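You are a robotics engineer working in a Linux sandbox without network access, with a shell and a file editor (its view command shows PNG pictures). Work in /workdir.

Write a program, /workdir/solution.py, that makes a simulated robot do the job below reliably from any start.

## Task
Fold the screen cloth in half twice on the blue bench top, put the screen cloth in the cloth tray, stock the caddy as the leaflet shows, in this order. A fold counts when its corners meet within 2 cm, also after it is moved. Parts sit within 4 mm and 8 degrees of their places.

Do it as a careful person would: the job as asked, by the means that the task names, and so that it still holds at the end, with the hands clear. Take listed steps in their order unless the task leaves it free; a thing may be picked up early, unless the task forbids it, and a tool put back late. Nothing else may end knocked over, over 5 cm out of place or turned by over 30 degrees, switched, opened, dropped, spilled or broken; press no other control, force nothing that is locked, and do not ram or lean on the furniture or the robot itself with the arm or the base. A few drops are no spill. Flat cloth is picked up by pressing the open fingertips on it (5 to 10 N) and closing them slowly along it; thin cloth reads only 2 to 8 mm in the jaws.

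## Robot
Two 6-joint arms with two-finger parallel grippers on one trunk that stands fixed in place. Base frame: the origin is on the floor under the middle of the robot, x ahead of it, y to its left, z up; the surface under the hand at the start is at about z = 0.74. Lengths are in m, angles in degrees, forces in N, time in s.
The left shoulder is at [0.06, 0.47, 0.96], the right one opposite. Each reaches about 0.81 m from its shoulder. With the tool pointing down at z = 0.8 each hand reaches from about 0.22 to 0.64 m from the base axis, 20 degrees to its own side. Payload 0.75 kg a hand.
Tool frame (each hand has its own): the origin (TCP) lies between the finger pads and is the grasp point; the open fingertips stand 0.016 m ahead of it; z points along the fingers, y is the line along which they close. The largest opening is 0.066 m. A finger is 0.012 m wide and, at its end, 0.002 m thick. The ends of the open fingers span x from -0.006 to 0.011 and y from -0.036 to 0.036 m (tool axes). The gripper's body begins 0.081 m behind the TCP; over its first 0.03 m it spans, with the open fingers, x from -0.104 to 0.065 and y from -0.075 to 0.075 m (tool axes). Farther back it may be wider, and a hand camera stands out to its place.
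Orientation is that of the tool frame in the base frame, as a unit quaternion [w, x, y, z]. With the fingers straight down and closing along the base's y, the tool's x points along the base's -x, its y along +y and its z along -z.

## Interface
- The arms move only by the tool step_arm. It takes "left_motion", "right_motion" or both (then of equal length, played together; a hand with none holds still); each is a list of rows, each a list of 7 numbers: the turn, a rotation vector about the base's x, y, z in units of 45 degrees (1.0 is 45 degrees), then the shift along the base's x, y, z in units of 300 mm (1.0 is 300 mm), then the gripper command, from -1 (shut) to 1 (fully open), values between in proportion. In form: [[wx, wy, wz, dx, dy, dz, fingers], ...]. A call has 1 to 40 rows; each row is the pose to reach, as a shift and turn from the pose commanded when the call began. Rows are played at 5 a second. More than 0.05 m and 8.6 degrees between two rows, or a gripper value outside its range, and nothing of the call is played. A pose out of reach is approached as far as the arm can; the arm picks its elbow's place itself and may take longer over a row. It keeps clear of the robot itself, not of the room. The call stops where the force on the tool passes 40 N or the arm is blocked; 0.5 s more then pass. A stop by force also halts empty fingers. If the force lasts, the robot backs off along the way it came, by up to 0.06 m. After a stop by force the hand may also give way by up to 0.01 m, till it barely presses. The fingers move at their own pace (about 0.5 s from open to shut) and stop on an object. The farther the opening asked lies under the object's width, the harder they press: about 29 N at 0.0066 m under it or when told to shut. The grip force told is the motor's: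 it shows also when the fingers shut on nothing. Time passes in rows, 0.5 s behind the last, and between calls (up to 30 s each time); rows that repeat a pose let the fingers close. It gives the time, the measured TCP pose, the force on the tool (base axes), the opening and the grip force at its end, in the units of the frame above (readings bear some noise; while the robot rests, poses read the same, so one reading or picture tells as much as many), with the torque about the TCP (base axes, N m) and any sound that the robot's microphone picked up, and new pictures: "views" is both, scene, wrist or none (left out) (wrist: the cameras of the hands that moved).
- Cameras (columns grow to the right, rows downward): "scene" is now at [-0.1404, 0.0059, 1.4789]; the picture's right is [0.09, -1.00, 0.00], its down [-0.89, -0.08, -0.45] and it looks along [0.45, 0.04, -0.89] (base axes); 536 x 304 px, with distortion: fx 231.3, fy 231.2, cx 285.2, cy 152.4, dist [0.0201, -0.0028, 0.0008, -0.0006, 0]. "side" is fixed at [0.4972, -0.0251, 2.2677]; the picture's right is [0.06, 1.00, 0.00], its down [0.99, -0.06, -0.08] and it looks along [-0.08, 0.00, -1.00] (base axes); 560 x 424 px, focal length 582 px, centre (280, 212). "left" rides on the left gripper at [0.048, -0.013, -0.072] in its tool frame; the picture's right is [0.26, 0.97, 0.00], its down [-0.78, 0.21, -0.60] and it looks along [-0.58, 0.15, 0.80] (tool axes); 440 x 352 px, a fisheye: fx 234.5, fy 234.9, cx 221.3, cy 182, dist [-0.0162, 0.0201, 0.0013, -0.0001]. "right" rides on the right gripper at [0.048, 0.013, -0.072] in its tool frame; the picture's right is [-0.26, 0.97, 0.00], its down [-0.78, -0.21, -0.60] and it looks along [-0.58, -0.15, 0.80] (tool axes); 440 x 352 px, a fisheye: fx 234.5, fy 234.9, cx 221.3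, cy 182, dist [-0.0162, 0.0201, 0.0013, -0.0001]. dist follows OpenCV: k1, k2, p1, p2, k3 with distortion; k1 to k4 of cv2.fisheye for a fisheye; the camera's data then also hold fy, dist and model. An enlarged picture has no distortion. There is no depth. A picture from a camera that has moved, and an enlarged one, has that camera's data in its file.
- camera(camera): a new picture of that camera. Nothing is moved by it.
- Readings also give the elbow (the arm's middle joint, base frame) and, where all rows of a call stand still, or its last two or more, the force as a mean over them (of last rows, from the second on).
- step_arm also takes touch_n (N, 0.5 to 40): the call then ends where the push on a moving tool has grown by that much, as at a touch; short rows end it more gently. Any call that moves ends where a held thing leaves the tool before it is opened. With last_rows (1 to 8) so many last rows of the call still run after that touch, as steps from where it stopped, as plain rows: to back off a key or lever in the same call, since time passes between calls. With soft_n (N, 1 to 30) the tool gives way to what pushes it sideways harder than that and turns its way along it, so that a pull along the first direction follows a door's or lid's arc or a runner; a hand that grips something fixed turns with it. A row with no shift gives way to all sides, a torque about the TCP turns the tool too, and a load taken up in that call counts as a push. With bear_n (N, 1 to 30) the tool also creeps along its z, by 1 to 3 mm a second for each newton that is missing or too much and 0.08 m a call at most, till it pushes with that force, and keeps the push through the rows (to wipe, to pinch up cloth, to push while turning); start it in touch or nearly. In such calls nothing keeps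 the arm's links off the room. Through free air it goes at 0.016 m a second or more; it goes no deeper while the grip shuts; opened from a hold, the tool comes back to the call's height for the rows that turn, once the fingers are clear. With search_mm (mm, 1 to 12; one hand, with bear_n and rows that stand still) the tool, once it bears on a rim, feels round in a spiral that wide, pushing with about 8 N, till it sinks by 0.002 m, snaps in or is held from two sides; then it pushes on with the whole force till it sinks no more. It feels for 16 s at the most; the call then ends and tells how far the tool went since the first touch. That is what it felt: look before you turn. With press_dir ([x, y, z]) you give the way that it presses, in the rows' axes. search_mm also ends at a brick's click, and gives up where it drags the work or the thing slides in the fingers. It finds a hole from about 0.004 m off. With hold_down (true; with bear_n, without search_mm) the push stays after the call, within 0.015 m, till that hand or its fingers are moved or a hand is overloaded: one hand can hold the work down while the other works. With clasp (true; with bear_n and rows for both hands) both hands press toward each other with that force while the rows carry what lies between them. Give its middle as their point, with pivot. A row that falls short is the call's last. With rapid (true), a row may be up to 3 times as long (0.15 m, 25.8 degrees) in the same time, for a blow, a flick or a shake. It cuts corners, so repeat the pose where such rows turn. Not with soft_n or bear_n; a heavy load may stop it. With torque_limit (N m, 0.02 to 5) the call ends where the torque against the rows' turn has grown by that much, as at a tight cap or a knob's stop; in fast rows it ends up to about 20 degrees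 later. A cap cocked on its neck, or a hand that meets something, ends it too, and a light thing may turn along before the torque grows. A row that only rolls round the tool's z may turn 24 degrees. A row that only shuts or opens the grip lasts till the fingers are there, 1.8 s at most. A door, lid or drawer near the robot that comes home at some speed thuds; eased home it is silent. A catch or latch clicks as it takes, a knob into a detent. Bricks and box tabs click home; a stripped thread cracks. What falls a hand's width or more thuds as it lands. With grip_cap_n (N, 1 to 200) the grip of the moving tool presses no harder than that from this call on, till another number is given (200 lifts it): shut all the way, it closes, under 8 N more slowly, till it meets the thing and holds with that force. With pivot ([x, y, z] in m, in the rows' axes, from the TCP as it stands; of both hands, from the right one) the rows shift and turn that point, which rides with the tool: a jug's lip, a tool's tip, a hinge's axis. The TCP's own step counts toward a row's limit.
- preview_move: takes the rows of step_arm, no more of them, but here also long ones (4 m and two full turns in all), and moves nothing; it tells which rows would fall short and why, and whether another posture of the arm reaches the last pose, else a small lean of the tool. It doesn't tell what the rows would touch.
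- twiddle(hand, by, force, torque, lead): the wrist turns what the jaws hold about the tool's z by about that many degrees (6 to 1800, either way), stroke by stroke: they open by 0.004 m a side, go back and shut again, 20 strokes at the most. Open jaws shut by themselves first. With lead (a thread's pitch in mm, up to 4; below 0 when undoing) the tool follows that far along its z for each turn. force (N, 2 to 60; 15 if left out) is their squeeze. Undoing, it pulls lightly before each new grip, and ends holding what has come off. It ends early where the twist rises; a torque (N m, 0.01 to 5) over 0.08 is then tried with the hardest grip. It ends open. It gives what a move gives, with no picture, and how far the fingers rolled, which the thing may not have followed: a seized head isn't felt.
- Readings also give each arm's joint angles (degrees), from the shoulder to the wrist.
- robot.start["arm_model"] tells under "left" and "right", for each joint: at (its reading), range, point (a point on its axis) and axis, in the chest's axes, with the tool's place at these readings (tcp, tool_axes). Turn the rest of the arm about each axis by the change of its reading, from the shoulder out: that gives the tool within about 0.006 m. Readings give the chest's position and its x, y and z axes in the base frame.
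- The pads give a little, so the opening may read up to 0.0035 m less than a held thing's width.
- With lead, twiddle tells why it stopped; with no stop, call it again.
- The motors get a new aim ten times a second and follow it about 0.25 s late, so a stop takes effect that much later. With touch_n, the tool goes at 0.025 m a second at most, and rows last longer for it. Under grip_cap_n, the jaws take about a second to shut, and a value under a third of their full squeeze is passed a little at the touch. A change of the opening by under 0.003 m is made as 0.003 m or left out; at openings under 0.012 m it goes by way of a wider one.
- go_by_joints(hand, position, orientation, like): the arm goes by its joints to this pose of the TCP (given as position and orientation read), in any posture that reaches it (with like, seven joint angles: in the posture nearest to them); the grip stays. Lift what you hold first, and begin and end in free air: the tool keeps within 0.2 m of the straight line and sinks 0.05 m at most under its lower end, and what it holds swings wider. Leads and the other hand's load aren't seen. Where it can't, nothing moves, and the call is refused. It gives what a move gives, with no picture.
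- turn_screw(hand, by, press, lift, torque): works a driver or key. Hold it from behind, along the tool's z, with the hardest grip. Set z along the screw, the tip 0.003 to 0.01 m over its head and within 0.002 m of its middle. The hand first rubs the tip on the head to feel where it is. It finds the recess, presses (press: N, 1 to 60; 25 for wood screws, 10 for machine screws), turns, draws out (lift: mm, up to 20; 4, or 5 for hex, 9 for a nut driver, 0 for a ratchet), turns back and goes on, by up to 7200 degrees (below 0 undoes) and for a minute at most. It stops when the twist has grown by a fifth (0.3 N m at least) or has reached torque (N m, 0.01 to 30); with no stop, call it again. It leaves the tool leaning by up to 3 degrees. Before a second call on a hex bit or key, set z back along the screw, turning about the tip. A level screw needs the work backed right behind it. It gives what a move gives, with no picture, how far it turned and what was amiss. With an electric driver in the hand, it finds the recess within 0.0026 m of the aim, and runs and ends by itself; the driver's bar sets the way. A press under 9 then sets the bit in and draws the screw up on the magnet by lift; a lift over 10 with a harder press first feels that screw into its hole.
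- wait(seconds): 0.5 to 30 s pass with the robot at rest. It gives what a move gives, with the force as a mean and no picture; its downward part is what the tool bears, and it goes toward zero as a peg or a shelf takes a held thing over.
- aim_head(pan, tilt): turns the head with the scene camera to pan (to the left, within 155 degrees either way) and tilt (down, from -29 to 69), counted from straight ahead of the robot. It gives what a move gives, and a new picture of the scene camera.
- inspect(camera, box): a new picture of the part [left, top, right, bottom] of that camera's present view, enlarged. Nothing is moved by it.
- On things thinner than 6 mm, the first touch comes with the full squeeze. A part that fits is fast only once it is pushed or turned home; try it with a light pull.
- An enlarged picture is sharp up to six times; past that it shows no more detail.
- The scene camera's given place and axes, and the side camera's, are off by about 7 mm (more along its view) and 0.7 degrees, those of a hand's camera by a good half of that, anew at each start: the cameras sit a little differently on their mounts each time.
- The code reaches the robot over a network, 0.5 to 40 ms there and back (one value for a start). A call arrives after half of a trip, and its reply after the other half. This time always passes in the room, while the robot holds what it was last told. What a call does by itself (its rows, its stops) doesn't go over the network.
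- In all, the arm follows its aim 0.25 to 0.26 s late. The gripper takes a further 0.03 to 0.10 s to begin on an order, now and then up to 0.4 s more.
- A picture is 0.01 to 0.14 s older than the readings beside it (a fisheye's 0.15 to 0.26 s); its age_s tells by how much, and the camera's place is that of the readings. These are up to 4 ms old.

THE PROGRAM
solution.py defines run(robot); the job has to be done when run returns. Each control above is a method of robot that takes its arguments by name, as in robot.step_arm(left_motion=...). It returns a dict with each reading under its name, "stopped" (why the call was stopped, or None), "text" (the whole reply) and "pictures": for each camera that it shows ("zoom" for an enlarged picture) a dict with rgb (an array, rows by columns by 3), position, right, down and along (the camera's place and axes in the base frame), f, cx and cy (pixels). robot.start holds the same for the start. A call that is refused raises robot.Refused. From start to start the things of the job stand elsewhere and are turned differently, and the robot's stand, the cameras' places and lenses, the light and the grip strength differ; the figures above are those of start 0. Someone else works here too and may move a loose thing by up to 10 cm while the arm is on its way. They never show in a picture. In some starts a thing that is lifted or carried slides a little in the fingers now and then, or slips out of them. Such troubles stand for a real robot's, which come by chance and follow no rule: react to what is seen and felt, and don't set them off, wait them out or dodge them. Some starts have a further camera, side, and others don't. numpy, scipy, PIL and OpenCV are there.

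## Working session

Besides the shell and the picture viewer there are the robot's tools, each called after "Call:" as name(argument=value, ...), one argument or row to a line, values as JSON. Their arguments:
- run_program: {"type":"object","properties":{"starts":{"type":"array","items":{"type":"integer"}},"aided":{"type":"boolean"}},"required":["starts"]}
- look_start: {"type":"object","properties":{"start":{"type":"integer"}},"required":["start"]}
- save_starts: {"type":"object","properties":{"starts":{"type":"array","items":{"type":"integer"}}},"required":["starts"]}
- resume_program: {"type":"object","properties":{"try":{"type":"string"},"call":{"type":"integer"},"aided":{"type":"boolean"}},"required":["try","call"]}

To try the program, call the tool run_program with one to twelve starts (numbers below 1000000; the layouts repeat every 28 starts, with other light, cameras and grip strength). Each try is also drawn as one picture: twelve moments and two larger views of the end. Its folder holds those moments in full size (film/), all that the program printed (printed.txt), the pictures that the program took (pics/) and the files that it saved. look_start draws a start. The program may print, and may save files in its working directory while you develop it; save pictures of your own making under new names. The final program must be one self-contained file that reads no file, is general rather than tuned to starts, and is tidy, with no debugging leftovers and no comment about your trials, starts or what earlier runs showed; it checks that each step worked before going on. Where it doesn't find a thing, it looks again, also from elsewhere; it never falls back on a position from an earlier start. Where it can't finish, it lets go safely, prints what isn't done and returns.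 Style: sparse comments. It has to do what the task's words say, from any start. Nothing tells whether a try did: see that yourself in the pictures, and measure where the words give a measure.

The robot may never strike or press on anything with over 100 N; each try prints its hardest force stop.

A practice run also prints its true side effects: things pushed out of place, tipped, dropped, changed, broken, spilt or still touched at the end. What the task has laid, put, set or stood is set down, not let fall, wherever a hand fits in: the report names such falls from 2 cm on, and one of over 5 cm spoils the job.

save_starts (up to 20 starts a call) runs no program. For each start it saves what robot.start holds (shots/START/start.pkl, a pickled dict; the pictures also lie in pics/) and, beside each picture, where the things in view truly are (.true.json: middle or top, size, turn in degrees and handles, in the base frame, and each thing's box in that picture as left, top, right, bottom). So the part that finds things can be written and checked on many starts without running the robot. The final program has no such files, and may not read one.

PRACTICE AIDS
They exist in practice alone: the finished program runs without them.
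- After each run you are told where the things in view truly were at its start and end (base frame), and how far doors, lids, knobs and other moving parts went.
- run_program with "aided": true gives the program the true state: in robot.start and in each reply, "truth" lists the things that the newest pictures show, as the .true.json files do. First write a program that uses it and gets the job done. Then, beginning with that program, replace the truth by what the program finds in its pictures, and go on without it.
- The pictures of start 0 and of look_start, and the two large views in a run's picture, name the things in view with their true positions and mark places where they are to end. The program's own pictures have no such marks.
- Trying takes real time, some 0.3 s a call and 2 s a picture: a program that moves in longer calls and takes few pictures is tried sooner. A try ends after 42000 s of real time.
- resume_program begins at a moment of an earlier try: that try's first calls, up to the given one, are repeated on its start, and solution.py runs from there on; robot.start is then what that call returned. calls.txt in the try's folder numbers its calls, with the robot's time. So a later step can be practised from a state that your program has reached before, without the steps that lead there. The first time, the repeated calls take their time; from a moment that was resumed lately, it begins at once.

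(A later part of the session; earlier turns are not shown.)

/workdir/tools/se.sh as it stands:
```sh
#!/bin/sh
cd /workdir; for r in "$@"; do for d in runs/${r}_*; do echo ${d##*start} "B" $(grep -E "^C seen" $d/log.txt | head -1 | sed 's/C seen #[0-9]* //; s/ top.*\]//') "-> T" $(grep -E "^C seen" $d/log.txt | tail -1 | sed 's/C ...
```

Call:
run_program(
  starts=[627,634,635,621,608,599,511,548,577,537,506,532],
  aided=true,
)

```text
start 627: the program ran to its end; ended at 129 s after 68 calls; force stops 0; side effects: none; picture: runs/327_start627/film.png
truly, at the start (base frame, m): screen cloth middle [0.395, 0.195, 0.741], its own corners [[0.235, 0.333, 0.741], [0.256, 0.036, 0.741], [0.554, 0.062, 0.742], [0.531, 0.35, 0.741]], 100% lying open; blue bench top top [0.535, 0.175, 0.74], turned -90.0 degrees; cloth tray inside top [0.385, 0.51, 0.744], turned -90.0 degrees; cleaning caddy middle [0.422, -0.049, 0.754], turned -177.0 degrees; solvent bottle middle [0.464, -0.297, 0.793], turned -41.0 degrees; screen spray middle [0.249, -0.109, 0.794], turned -102.0 degrees; finger cot tube middle [0.285, -0.393, 0.775], turned -169.0 degrees; air blower middle [0.25, -0.183, 0.794], turned -151.0 degrees; swab tube middle [0.261, -0.28, 0.783], turned -174.0 degrees; lens brush middle [0.224, -0.006, 0.78], turned 94.0 degrees; inspection torch middle [0.389, -0.315, 0.782], turned -103.0 degrees; sticker tub middle [0.361, -0.199, 0.769], turned 160.0 degrees; leaflet middle [0.702, -0.071, 0.873], turned -94.0 degrees; cloth tray middle [0.385, 0.51, 0.752], turned -90.0 degrees
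truly, at the end (base frame, m): screen cloth middle [0.402, 0.128, 0.742], its own corners [[0.551, 0.203, 0.742], [0.252, 0.193, 0.743], [0.249, 0.189, 0.741], [0.547, 0.196, 0.741]], 52% lying open; blue bench top top [0.535, 0.175, 0.74], turned -90.0 degrees; cloth tray inside top [0.385, 0.51, 0.744], turned -90.0 degrees; cleaning caddy middle [0.422, -0.049, 0.754], turned -177.0 degrees; solvent bottle middle [0.464, -0.297, 0.793], turned -41.0 degrees; screen spray middle [0.249, -0.109, 0.794], turned -102.0 degrees; finger cot tube middle [0.285, -0.393, 0.775], turned -169.0 degrees; air blower middle [0.25, -0.183, 0.794], turned -151.0 degrees; swab tube middle [0.261, -0.28, 0.783], turned -174.0 degrees; lens brush middle [0.224, -0.006, 0.78], turned 94.0 degrees; inspection torch middle [0.389, -0.315, 0.782], turned -103.0 degrees; sticker tub middle [0.361, -0.199, 0.769], turned 160.0 degrees; cloth tray middle [0.385, 0.51, 0.752], turned -90.0 degrees; red lead middle [0.342, -0.765, 0.742]; red power plug middle [0.49, -0.73, 0.745], turned -90.0 degrees; red usb plug middle [0.488, -0.8, 0.744], turned -90.0 degrees
Stopped: end. Not done: x.

start 634: the program ran to its end; ended at 271 s after 168 calls; force stops 0; side effects: none; picture: runs/327_start634/film.png
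truly, at the start (base frame, m): screen cloth middle [0.49, 0.107, 0.741], its own corners [[0.335, 0.251, 0.741], [0.345, -0.046, 0.741], [0.644, -0.032, 0.742], [0.632, 0.257, 0.741]], 100% lying open; blue bench top top [0.585, 0.075, 0.74], turned -90.0 degrees; cloth tray inside top [0.435, 0.41, 0.744], turned -90.0 degrees; cleaning caddy middle [0.569, -0.259, 0.754], turned -99.0 degrees; solvent bottle middle [0.334, -0.462, 0.793], turned -127.0 degrees; screen spray middle [0.4, -0.434, 0.794], turned -120.0 degrees; finger cot tube middle [0.354, -0.286, 0.775], turned -148.0 degrees; air blower middle [0.296, -0.357, 0.794], turned 49.0 degrees; swab tube middle [0.342, -0.114, 0.783], turned -29.0 degrees; lens brush middle [0.455, -0.205, 0.78], turned 36.0 degrees; inspection torch middle [0.454, -0.121, 0.782], turned -91.0 degrees; sticker tub middle [0.39, -0.174, 0.769], turned -39.0 degrees; leaflet middle [0.784, -0.17, 0.873], turned -87.0 degrees
truly, at the end (base frame, m): screen cloth middle [0.434, 0.423, 0.749], its own corners [[0.512, 0.356, 0.746], [0.508, 0.358, 0.754], [0.508, 0.362, 0.759], [0.502, 0.358, 0.745]], 25% lying open; blue bench top top [0.585, 0.075, 0.74], turned -90.0 degrees; cloth tray inside top [0.435, 0.41, 0.744], turned -90.0 degrees; cleaning caddy middle [0.569, -0.259, 0.754], turned -99.0 degrees; solvent bottle middle [0.334, -0.462, 0.793], turned -127.0 degrees; screen spray middle [0.4, -0.434, 0.794], turned -120.0 degrees; finger cot tube middle [0.354, -0.286, 0.775], turned -148.0 degrees; air blower middle [0.296, -0.357, 0.794], turned 49.0 degrees; swab tube middle [0.342, -0.114, 0.783], turned -29.0 degrees; lens brush middle [0.455, -0.205, 0.78], turned 36.0 degrees; inspection torch middle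 [0.302, -0.2, 0.782], turned -82.0 degrees; sticker tub middle [0.39, -0.174, 0.769], turned -39.0 degrees; cloth tray middle [0.435, 0.41, 0.752], turned -90.0 degrees; red lead middle [0.392, -0.865, 0.742]; red power plug middle [0.54, -0.83, 0.745], turned -90.0 degrees
Stopped: end. Not done: x.

start 635: the program ran to its end; ended at 308 s after 203 calls; force stops 0; side effects: none; picture: runs/327_start635/film.png
truly, at the start (base frame, m): screen cloth middle [0.407, 0.12, 0.741], its own corners [[0.243, 0.253, 0.741], [0.273, -0.043, 0.741], [0.57, -0.008, 0.742], [0.539, 0.279, 0.741]], 100% lying open; blue bench top top [0.585, 0.075, 0.74], turned -90.0 degrees; cloth tray inside top [0.435, 0.41, 0.744], turned -90.0 degrees; cleaning caddy middle [0.554, -0.308, 0.754], turned -65.0 degrees; solvent bottle middle [0.398, -0.307, 0.793], turned 50.0 degrees; screen spray middle [0.264, -0.337, 0.794], turned -171.0 degrees; finger cot tube middle [0.329, -0.388, 0.775], turned 166.0 degrees; air blower middle [0.293, -0.264, 0.794], turned 148.0 degrees; swab tube middle [0.291, -0.1, 0.783], turned -156.0 degrees; lens brush middle [0.447, -0.135, 0.78], turned -152.0 degrees; inspection torch middle [0.368, -0.442, 0.782], turned 43.0 degrees; sticker tub middle [0.385, -0.114, 0.769], turned -142.0 degrees
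truly, at the end (base frame, m): screen cloth middle [0.436, 0.417, 0.748], its own corners [[0.506, 0.346, 0.747], [0.501, 0.342, 0.751], [0.505, 0.349, 0.759], [0.503, 0.351, 0.745]], 27% lying open; blue bench top top [0.585, 0.075, 0.74], turned -90.0 degrees; cloth tray inside top [0.435, 0.41, 0.744], turned -90.0 degrees; cleaning caddy middle [0.554, -0.308, 0.754], turned -65.0 degrees; solvent bottle middle [0.398, -0.307, 0.793], turned 50.0 degrees; screen spray middle [0.264, -0.337, 0.794], turned -171.0 degrees; finger cot tube middle [0.329, -0.388, 0.775], turned 166.0 degrees; air blower middle [0.293, -0.264, 0.794], turned 148.0 degrees; swab tube middle [0.291, -0.1, 0.783], turned -156.0 degrees; lens brush middle [0.447, -0.135, 0.78], turned -152.0 degrees; inspection torch middle [0.368, -0.442, 0.782], turned 43.0 degrees; sticker tub middle [0.385, -0.114, 0.769], turned -142.0 degrees; cloth tray middle [0.435, 0.41, 0.752], turned -90.0 degrees; red lead middle [0.392, -0.865, 0.742]; red power plug middle [0.54, -0.83, 0.745], turned -90.0 degrees
Stopped: end. Not done: x.

start 621: the program ran to its end; ended at 351 s after 214 calls; force stops 0; side effects: none; picture: runs/327_start621/film.png
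truly, at the start (base frame, m): screen cloth middle [0.521, -0.015, 0.741], its own corners [[0.369, 0.131, 0.741], [0.374, -0.166, 0.741], [0.672, -0.156, 0.742], [0.665, 0.132, 0.741]], 100% lying open; blue bench top top [0.635, -0.025, 0.74], turned -90.0 degrees; cloth tray inside top [0.485, 0.31, 0.744], turned -90.0 degrees; cleaning caddy middle [0.605, -0.385, 0.754], turned -91.0 degrees; solvent bottle middle [0.486, -0.205, 0.793], turned -89.0 degrees; screen spray middle [0.385, -0.201, 0.794], turned -32.0 degrees; finger cot tube middle [0.404, -0.441, 0.775], turned -43.0 degrees; air blower middle [0.486, -0.332, 0.794], turned 82.0 degrees; swab tube middle [0.344, -0.476, 0.783], turned 170.0 degrees; lens brush middle [0.526, -0.542, 0.78], turned -161.0 degrees; inspection torch middle [0.494, -0.4, 0.782], turned 153.0 degrees; sticker tub middle [0.381, -0.376, 0.769], turned -63.0 degrees; cloth tray middle [0.485, 0.31, 0.752], turned -90.0 degrees
truly, at the end (base frame, m): screen cloth middle [0.487, 0.325, 0.748], its own corners [[0.558, 0.254, 0.747], [0.556, 0.253, 0.755], [0.559, 0.262, 0.76], [0.553, 0.256, 0.745]], 27% lying open; blue bench top top [0.635, -0.025, 0.74], turned -90.0 degrees; cloth tray inside top [0.485, 0.31, 0.744], turned -90.0 degrees; cleaning caddy middle [0.605, -0.385, 0.754], turned -91.0 degrees; solvent bottle middle [0.408, -0.287, 0.793], turned -93.0 degrees; screen spray middle [0.385, -0.201, 0.794], turned -32.0 degrees; finger cot tube middle [0.404, -0.441, 0.775], turned -43.0 degrees; air blower middle [0.486, -0.332, 0.794], turned 82.0 degrees; swab tube middle [0.344, -0.476, 0.783], turned 170.0 degrees; lens brush middle [0.526, -0.542, 0.78], turned -161.0 degrees; inspection torch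 middle [0.494, -0.4, 0.782], turned 153.0 degrees; sticker tub middle [0.381, -0.376, 0.769], turned -63.0 degrees; cloth tray middle [0.485, 0.31, 0.752], turned -90.0 degrees
Stopped: end. Not done: x.

start 608: the program ran to its end; ended at 234 s after 155 calls; force stops 0; side effects: none; picture: runs/327_start608/film.png
truly, at the start (base frame, m): screen cloth middle [0.37, 0.07, 0.741], its own corners [[0.224, 0.223, 0.741], [0.217, -0.075, 0.741], [0.515, -0.077, 0.742], [0.52, 0.211, 0.741]], 100% lying open; blue bench top top [0.535, 0.025, 0.74], turned -90.0 degrees; cloth tray inside top [0.385, 0.36, 0.744], turned -90.0 degrees; cleaning caddy middle [0.467, -0.262, 0.754], turned 93.0 degrees; solvent bottle middle [0.257, -0.424, 0.793], turned 174.0 degrees; screen spray middle [0.313, -0.149, 0.794], turned 85.0 degrees; finger cot tube middle [0.232, -0.357, 0.775], turned 167.0 degrees; air blower middle [0.338, -0.209, 0.794], turned -83.0 degrees; swab tube middle [0.231, -0.295, 0.783], turned 140.0 degrees; lens brush middle [0.286, -0.298, 0.78], turned 160.0 degrees; inspection torch middle [0.346, -0.378, 0.782], turned -127.0 degrees; sticker tub middle [0.342, -0.321, 0.769], turned -13.0 degrees; leaflet middle [0.695, -0.257, 0.873], turned -85.0 degrees; cloth tray middle [0.385, 0.36, 0.752], turned -90.0 degrees
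truly, at the end (base frame, m): screen cloth middle [0.384, 0.383, 0.748], its own corners [[0.45, 0.307, 0.747], [0.446, 0.305, 0.755], [0.447, 0.31, 0.76], [0.447, 0.311, 0.745]], 26% lying open; blue bench top top [0.535, 0.025, 0.74], turned -90.0 degrees; cloth tray inside top [0.385, 0.36, 0.744], turned -90.0 degrees; cleaning caddy middle [0.467, -0.262, 0.754], turned 93.0 degrees; solvent bottle middle [0.257, -0.424, 0.793], turned 174.0 degrees; screen spray middle [0.313, -0.149, 0.794], turned 85.0 degrees; finger cot tube middle [0.232, -0.357, 0.775], turned 167.0 degrees; air blower middle [0.338, -0.209, 0.794], turned -83.0 degrees; swab tube middle [0.231, -0.295, 0.783], turned 140.0 degrees; lens brush middle [0.286, -0.298, 0.78], turned 160.0 degrees; inspection torch middle [0.346, -0.378, 0.782], turned -127.0 degrees; sticker tub middle [0.342, -0.321, 0.769], turned -13.0 degrees; cloth tray middle [0.385, 0.36, 0.752], turned -90.0 degrees; red lead middle [0.342, -0.915, 0.742]; red power plug middle [0.49, -0.88, 0.745], turned -90.0 degrees
Stopped: end. Not done: x.

start 599: the program ran to its end; ended at 267 s after 184 calls; force stops 0; side effects: none; picture: runs/327_start599/film.png
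truly, at the start (base frame, m): screen cloth middle [0.395, 0.195, 0.741], its own corners [[0.235, 0.333, 0.741], [0.256, 0.036, 0.741], [0.554, 0.062, 0.742], [0.531, 0.35, 0.741]], 100% lying open; blue bench top top [0.535, 0.175, 0.74], turned -90.0 degrees; cloth tray inside top [0.385, 0.51, 0.744], turned -90.0 degrees; cleaning caddy middle [0.422, -0.049, 0.754], turned -177.0 degrees; solvent bottle middle [0.464, -0.297, 0.793], turned -41.0 degrees; screen spray middle [0.249, -0.109, 0.794], turned -102.0 degrees; finger cot tube middle [0.285, -0.393, 0.775], turned -169.0 degrees; air blower middle [0.25, -0.183, 0.794], turned -151.0 degrees; swab tube middle [0.261, -0.28, 0.783], turned -174.0 degrees; lens brush middle [0.224, -0.006, 0.78], turned 94.0 degrees; inspection torch middle [0.389, -0.315, 0.782], turned -103.0 degrees; sticker tub middle [0.361, -0.199, 0.769], turned 160.0 degrees; leaflet middle [0.702, -0.072, 0.873], turned -94.0 degrees; cloth tray middle [0.385, 0.51, 0.752], turned -90.0 degrees
truly, at the end (base frame, m): screen cloth middle [0.385, 0.516, 0.748], its own corners [[0.453, 0.443, 0.747], [0.452, 0.443, 0.755], [0.454, 0.448, 0.76], [0.448, 0.447, 0.745]], 27% lying open; blue bench top top [0.535, 0.175, 0.74], turned -90.0 degrees; cloth tray inside top [0.385, 0.51, 0.744], turned -90.0 degrees; cleaning caddy middle [0.422, -0.049, 0.754], turned -177.0 degrees; solvent bottle middle [0.464, -0.297, 0.793], turned -41.0 degrees; screen spray middle [0.249, -0.109, 0.794], turned -102.0 degrees; finger cot tube middle [0.285, -0.393, 0.775], turned -169.0 degrees; air blower middle [0.25, -0.183, 0.794], turned -151.0 degrees; swab tube middle [0.261, -0.28, 0.783], turned -174.0 degrees; lens brush middle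 [0.224, -0.006, 0.78], turned 94.0 degrees; inspection torch middle [0.389, -0.315, 0.782], turned -103.0 degrees; sticker tub middle [0.361, -0.199, 0.769], turned 160.0 degrees; cloth tray middle [0.385, 0.51, 0.752], turned -90.0 degrees; red lead middle [0.342, -0.765, 0.742]; red power plug middle [0.49, -0.73, 0.745], turned -90.0 degrees; red usb plug middle [0.488, -0.8, 0.744], turned -90.0 degrees
Stopped: end. Not done: x.

start 511: the program ran to its end; ended at 240 s after 164 calls; force stops 0; side effects: none; picture: runs/327_start511/film.png
truly, at the start (base frame, m): screen cloth middle [0.418, 0.014, 0.741], its own corners [[0.25, 0.142, 0.741], [0.289, -0.153, 0.741], [0.584, -0.109, 0.742], [0.545, 0.177, 0.741]], 100% lying open; blue bench top top [0.535, -0.025, 0.74], turned -90.0 degrees; cloth tray inside top [0.385, 0.31, 0.744], turned -90.0 degrees; cleaning caddy middle [0.491, -0.402, 0.754], turned -100.0 degrees; solvent bottle middle [0.251, -0.336, 0.793], turned -157.0 degrees; screen spray middle [0.341, -0.402, 0.794], turned 72.0 degrees; finger cot tube middle [0.331, -0.223, 0.775], turned -139.0 degrees; air blower middle [0.351, -0.326, 0.794], turned -103.0 degrees; swab tube middle [0.206, -0.4, 0.783], turned 161.0 degrees; lens brush middle [0.498, -0.223, 0.78], turned -71.0 degrees; inspection torch middle [0.243, -0.488, 0.782], turned -122.0 degrees; sticker tub middle [0.27, -0.187, 0.769], turned 3.0 degrees; cloth tray middle [0.385, 0.31, 0.752], turned -90.0 degrees
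truly, at the end (base frame, m): screen cloth middle [0.386, 0.332, 0.748], its own corners [[0.454, 0.256, 0.747], [0.447, 0.253, 0.757], [0.45, 0.263, 0.76], [0.45, 0.261, 0.745]], 26% lying open; blue bench top top [0.535, -0.025, 0.74], turned -90.0 degrees; cloth tray inside top [0.385, 0.31, 0.744], turned -90.0 degrees; cleaning caddy middle [0.491, -0.402, 0.754], turned -100.0 degrees; solvent bottle middle [0.251, -0.336, 0.793], turned -157.0 degrees; screen spray middle [0.341, -0.402, 0.794], turned 72.0 degrees; finger cot tube middle [0.331, -0.223, 0.775], turned -139.0 degrees; air blower middle [0.351, -0.326, 0.794], turned -103.0 degrees; swab tube middle [0.206, -0.4, 0.783], turned 161.0 degrees; lens brush middle [0.498, -0.223, 0.78], turned -71.0 degrees; inspection torch middle [0.243, -0.488, 0.782], turned -122.0 degrees; sticker tub middle [0.27, -0.187, 0.769], turned 3.0 degrees; cloth tray middle [0.385, 0.31, 0.752], turned -90.0 degrees
Stopped: end. Not done: x.

start 548: the program ran to its end; ended at 269 s after 188 calls; force stops 0; side effects: none; picture: runs/327_start548/film.png
truly, at the start (base frame, m): screen cloth middle [0.413, 0.089, 0.741], its own corners [[0.252, 0.225, 0.741], [0.276, -0.071, 0.741], [0.573, -0.042, 0.742], [0.548, 0.245, 0.741]], 100% lying open; blue bench top top [0.585, 0.075, 0.74], turned -90.0 degrees; cloth tray inside top [0.435, 0.41, 0.744], turned -90.0 degrees; cleaning caddy middle [0.533, -0.368, 0.754], turned 97.0 degrees; solvent bottle middle [0.293, -0.338, 0.793], turned -163.0 degrees; screen spray middle [0.26, -0.239, 0.794], turned -27.0 degrees; finger cot tube middle [0.279, -0.181, 0.775], turned -73.0 degrees; air blower middle [0.379, -0.098, 0.794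], turned 19.0 degrees; swab tube middle [0.403, -0.449, 0.783], turned -125.0 degrees; lens brush middle [0.349, -0.46, 0.78], turned -29.0 degrees; inspection torch middle [0.447, -0.131, 0.782], turned 4.0 degrees; sticker tub middle [0.381, -0.336, 0.769], turned -53.0 degrees; leaflet middle [0.752, -0.184, 0.873], turned -83.0 degrees
truly, at the end (base frame, m): screen cloth middle [0.435, 0.419, 0.748], its own corners [[0.506, 0.348, 0.747], [0.503, 0.345, 0.754], [0.504, 0.351, 0.759], [0.501, 0.352, 0.745]], 26% lying open; blue bench top top [0.585, 0.075, 0.74], turned -90.0 degrees; cloth tray inside top [0.435, 0.41, 0.744], turned -90.0 degrees; cleaning caddy middle [0.533, -0.368, 0.754], turned 97.0 degrees; solvent bottle middle [0.293, -0.338, 0.793], turned -163.0 degrees; screen spray middle [0.26, -0.239, 0.794], turned -27.0 degrees; finger cot tube middle [0.279, -0.181, 0.775], turned -73.0 degrees; air blower middle [0.379, -0.098, 0.794], turned 19.0 degrees; swab tube middle [0.403, -0.449, 0.783], turned -125.0 degrees; lens brush middle [0.349, -0.46, 0.78], turned -29.0 degrees; inspection torch middle [0.447, -0.131, 0.782], turned 4.0 degrees; sticker tub middle [0.381, -0.336, 0.769], turned -53.0 degrees; cloth tray middle [0.435, 0.41, 0.752], turned -90.0 degrees; red lead middle [0.392, -0.865, 0.742]; red power plug middle [0.54, -0.83, 0.745], turned -90.0 degrees
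Stopped: end. Not done: x.

start 577: the program ran to its end; ended at 277 s after 188 calls; force stops 0; side effects: none; picture: runs/327_start577/film.png
truly, at the start (base frame, m): screen cloth middle [0.397, 0.068, 0.741], its own corners [[0.251, 0.221, 0.741], [0.243, -0.077, 0.741], [0.542, -0.08, 0.742], [0.548, 0.209, 0.741]], 100% lying open; blue bench top top [0.535, 0.025, 0.74], turned -90.0 degrees; cloth tray inside top [0.385, 0.36, 0.744], turned -90.0 degrees; cleaning caddy middle [0.518, -0.411, 0.754], turned -89.0 degrees; solvent bottle middle [0.387, -0.519, 0.793], turned 156.0 degrees; screen spray middle [0.293, -0.296, 0.794], turned 68.0 degrees; finger cot tube middle [0.39, -0.396, 0.775], turned -9.0 degrees; air blower middle [0.233, -0.199, 0.794], turned 111.0 degrees; swab tube middle [0.442, -0.143, 0.783], turned 63.0 degrees; lens brush middle [0.293, -0.406, 0.78], turned -78.0 degrees; inspection torch middle [0.352, -0.225, 0.782], turned -46.0 degrees; sticker tub middle [0.233, -0.339, 0.769], turned -1.0 degrees; cloth tray middle [0.385, 0.36, 0.752], turned -90.0 degrees
truly, at the end (base frame, m): screen cloth middle [0.376, 0.387, 0.748], its own corners [[0.442, 0.312, 0.747], [0.434, 0.305, 0.753], [0.433, 0.31, 0.76], [0.439, 0.315, 0.745]], 26% lying open; blue bench top top [0.535, 0.025, 0.74], turned -90.0 degrees; cloth tray inside top [0.385, 0.36, 0.744], turned -90.0 degrees; cleaning caddy middle [0.518, -0.411, 0.754], turned -89.0 degrees; solvent bottle middle [0.387, -0.519, 0.793], turned 156.0 degrees; screen spray middle [0.293, -0.296, 0.794], turned 68.0 degrees; finger cot tube middle [0.39, -0.396, 0.775], turned -9.0 degrees; air blower middle [0.233, -0.199, 0.794], turned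 111.0 degrees; swab tube middle [0.442, -0.143, 0.783], turned 63.0 degrees; lens brush middle [0.293, -0.406, 0.78], turned -78.0 degrees; inspection torch middle [0.352, -0.225, 0.782], turned -46.0 degrees; sticker tub middle [0.233, -0.339, 0.769], turned -1.0 degrees; cloth tray middle [0.385, 0.36, 0.752], turned -90.0 degrees; red lead middle [0.342, -0.915, 0.742]; red power plug middle [0.49, -0.88, 0.745], turned -90.0 degrees
Stopped: end. Not done: x.

start 537: the program ran to its end; ended at 282 s after 189 calls; force stops 0; side effects: none; picture: runs/327_start537/film.png
truly, at the start (base frame, m): screen cloth middle [0.521, -0.015, 0.741], its own corners [[0.369, 0.131, 0.741], [0.374, -0.166, 0.741], [0.672, -0.156, 0.742], [0.665, 0.132, 0.741]], 100% lying open; blue bench top top [0.635, -0.025, 0.74], turned -90.0 degrees; cloth tray inside top [0.485, 0.31, 0.744], turned -90.0 degrees; cleaning caddy middle [0.605, -0.385, 0.754], turned -91.0 degrees; solvent bottle middle [0.486, -0.205, 0.793], turned -89.0 degrees; screen spray middle [0.385, -0.201, 0.794], turned -32.0 degrees; finger cot tube middle [0.404, -0.441, 0.775], turned -43.0 degrees; air blower middle [0.486, -0.332, 0.794], turned 82.0 degrees; swab tube middle [0.344, -0.476, 0.783], turned 170.0 degrees; lens brush middle [0.526, -0.542, 0.78], turned -161.0 degrees; inspection torch middle [0.494, -0.4, 0.782], turned 153.0 degrees; sticker tub middle [0.381, -0.376, 0.769], turned -63.0 degrees; cloth tray middle [0.485, 0.31, 0.752], turned -90.0 degrees; leaflet middle [0.833, -0.283, 0.873], turned -96.0 degrees
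truly, at the end (base frame, m): screen cloth middle [0.477, 0.334, 0.748], its own corners [[0.547, 0.248, 0.747], [0.538, 0.271, 0.75], [0.539, 0.277, 0.757], [0.543, 0.25, 0.745]], 28% lying open; blue bench top top [0.635, -0.025, 0.74], turned -90.0 degrees; cloth tray inside top [0.485, 0.31, 0.744], turned -90.0 degrees; cleaning caddy middle [0.605, -0.385, 0.754], turned -91.0 degrees; solvent bottle middle [0.401, -0.29, 0.793], turned -93.0 degrees; screen spray middle [0.385, -0.201, 0.794], turned -32.0 degrees; finger cot tube middle [0.404, -0.441, 0.775], turned -43.0 degrees; air blower middle [0.486, -0.332, 0.794], turned 82.0 degrees; swab tube middle [0.344, -0.476, 0.783], turned 170.0 degrees; lens brush middle [0.526, -0.542, 0.78], turned -161.0 degrees; inspection torch middle [0.494, -0.4, 0.782], turned 153.0 degrees; sticker tub middle [0.381, -0.376, 0.769], turned -63.0 degrees; cloth tray middle [0.485, 0.31, 0.752], turned -90.0 degrees
Stopped: end. Not done: x.

start 506: the program ran to its end; ended at 237 s after 160 calls; force stops 0; side effects: none; picture: runs/327_start506/film.png
truly, at the start (base frame, m): screen cloth middle [0.481, -0.008, 0.741], its own corners [[0.313, 0.12, 0.741], [0.352, -0.175, 0.741], [0.647, -0.131, 0.742], [0.608, 0.155, 0.741]], 100% lying open; blue bench top top [0.585, -0.025, 0.74], turned -90.0 degrees; cloth tray inside top [0.435, 0.31, 0.744], turned -90.0 degrees; cleaning caddy middle [0.577, -0.279, 0.754], turned -90.0 degrees; solvent bottle middle [0.414, -0.362, 0.793], turned -158.0 degrees; screen spray middle [0.302, -0.279, 0.794], turned 130.0 degrees; finger cot tube middle [0.563, -0.492, 0.775], turned -1.0 degrees; air blower middle [0.291, -0.413, 0.794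], turned 99.0 degrees; swab tube middle [0.467, -0.485, 0.783], turned -121.0 degrees; lens brush middle [0.429, -0.276, 0.78], turned -69.0 degrees; inspection torch middle [0.362, -0.579, 0.782], turned 43.0 degrees; sticker tub middle [0.374, -0.206, 0.769], turned -63.0 degrees; cloth tray middle [0.435, 0.31, 0.752], turned -90.0 degrees
truly, at the end (base frame, m): screen cloth middle [0.431, 0.33, 0.748], its own corners [[0.496, 0.253, 0.747], [0.49, 0.252, 0.757], [0.489, 0.257, 0.759], [0.493, 0.256, 0.745]], 26% lying open; blue bench top top [0.585, -0.025, 0.74], turned -90.0 degrees; cloth tray inside top [0.435, 0.31, 0.744], turned -90.0 degrees; cleaning caddy middle [0.577, -0.279, 0.754], turned -90.0 degrees; solvent bottle middle [0.414, -0.362, 0.793], turned -158.0 degrees; screen spray middle [0.302, -0.279, 0.794], turned 130.0 degrees; finger cot tube middle [0.563, -0.492, 0.775], turned -1.0 degrees; air blower middle [0.291, -0.413, 0.794], turned 99.0 degrees; swab tube middle [0.467, -0.485, 0.783], turned -121.0 degrees; lens brush middle [0.429, -0.276, 0.78], turned -69.0 degrees; inspection torch middle [0.362, -0.579, 0.782], turned 43.0 degrees; sticker tub middle [0.374, -0.206, 0.769], turned -63.0 degrees; cloth tray middle [0.435, 0.31, 0.752], turned -90.0 degrees
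Stopped: end. Not done: x.

start 532: the program ran to its end; ended at 269 s after 174 calls; force stops 0; side effects: none; picture: runs/327_start532/film.png
truly, at the start (base frame, m): screen cloth middle [0.464, 0.05, 0.741], its own corners [[0.311, 0.196, 0.741], [0.317, -0.102, 0.741], [0.616, -0.091, 0.742], [0.608, 0.198, 0.741]], 100% lying open; blue bench top top [0.585, 0.025, 0.74], turned -90.0 degrees; cloth tray inside top [0.435, 0.36, 0.744], turned -90.0 degrees; cleaning caddy middle [0.556, -0.33, 0.754], turned -74.0 degrees; solvent bottle middle [0.334, -0.441, 0.793], turned -14.0 degrees; screen spray middle [0.368, -0.203, 0.794], turned -9.0 degrees; finger cot tube middle [0.37, -0.274, 0.775], turned 73.0 degrees; air blower middle [0.42, -0.138, 0.794], turned -169.0 degrees; swab tube middle [0.403, -0.399, 0.783], turned 125.0 degrees; lens brush middle [0.353, -0.151, 0.78], turned 36.0 degrees; inspection torch middle [0.256, -0.43, 0.782], turned -157.0 degrees; sticker tub middle [0.292, -0.26, 0.769], turned 70.0 degrees; cloth tray middle [0.435, 0.36, 0.752], turned -90.0 degrees
truly, at the end (base frame, m): screen cloth middle [0.431, 0.387, 0.748], its own corners [[0.493, 0.309, 0.747], [0.49, 0.306, 0.755], [0.494, 0.316, 0.759], [0.49, 0.313, 0.745]], 26% lying open; blue bench top top [0.585, 0.025, 0.74], turned -90.0 degrees; cloth tray inside top [0.435, 0.36, 0.744], turned -90.0 degrees; cleaning caddy middle [0.556, -0.33, 0.754], turned -74.0 degrees; solvent bottle middle [0.334, -0.441, 0.793], turned -14.0 degrees; screen spray middle [0.368, -0.203, 0.794], turned -9.0 degrees; finger cot tube middle [0.37, -0.274, 0.775], turned 73.0 degrees; air blower middle [0.274, -0.172, 0.794], turned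 -157.0 degrees; swab tube middle [0.403, -0.399, 0.783], turned 125.0 degrees; lens brush middle [0.353, -0.151, 0.78], turned 36.0 degrees; inspection torch middle [0.256, -0.43, 0.782], turned -157.0 degrees; sticker tub middle [0.292, -0.26, 0.769], turned 70.0 degrees; cloth tray middle [0.435, 0.36, 0.752], turned -90.0 degrees; red lead middle [0.392, -0.915, 0.742]
Stopped: end. Not done: x.
```

```bash
cd /workdir && ls runs | tail -15 && sh tools/se.sh 327 | head -150
```

```text
326_start559
326_start577
326_start579
327_start506
327_start511
327_start532
327_start537
327_start548
327_start577
327_start599
327_start608
327_start621
327_start627
327_start634
327_start635
506 B (3 4 2) (8 0 12) (6 -6 14) max 16 1.3 0.1 -> T (3 3 2) (4 -3 12) (-1 -4 14) max 15 0.8 3.7 D0
511 B (5 4 2) (13 -4 12) (3 -3 15) max 18 5.8 5.7 -> T (5 4 2) (8 -3 12) (-2 -0 15) max 15 3.5 7.6 D0
532 B (4 7 1) (10 4 11) (-1 4 15) max 16 4.0 7.9 -> T (4 3 2) (7 0 10) (-3 4 14) max 15 2.4 8.1 D0
537 B (6 5 2) (-8 -5 5) (-15 -18 11) max 32 0.0 -0.3 -> T (2 4 2) (-21 -5 5) (-27 -4 12) max 32 0.0 -2.3 D0
548 B (4 7 2) (9 1 11) (0 -2 15) max 16 2.8 6.6 -> T (4 5 2) (7 2 9) (1 3 14) max 14 1.7 4.3 D1
577 B (2 5 1) (5 -2 10) (-7 -3 15) max 18 0.5 11.6 -> T (3 3 2) (10 -5 8) (5 -6 15) max 17 0.3 4.5 D1
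599 B (2 7 2) (5 6 12) (-2 5 16) max 17 1.0 7.5 -> T (4 5 2) (4 4 10) (-1 6 15) max 16 0.6 5.3 D1
608 B (5 4 2) (7 2 11) (1 1 15) max 15 0.0 5.5 -> T (4 3 2) (6 -1 10) (1 0 15) max 15 0.0 5.5 D0
621 B (3 8 1) (4 5 12) (-1 2 15) max 16 0.0 2.7 -> T (2 5 2) (3 3 10) (-6 6 15) max 17 0.0 9.0 D2
627 B -> T D0 FAILED #63 an arm was held up on its way
634 B (6 8 1) (3 3 9) (-2 2 14) max 16 1.0 6.0 -> T (2 10 1) (0 6 9) (-4 6 14) max 16 0.6 6.8 D0
635 B (4 5 2) (7 -1 9) (-4 -2 15) max 17 1.5 9.7 -> T (5 3 2) (9 -2 6) (2 2 14) max 14 0.9 5.9 D2
```

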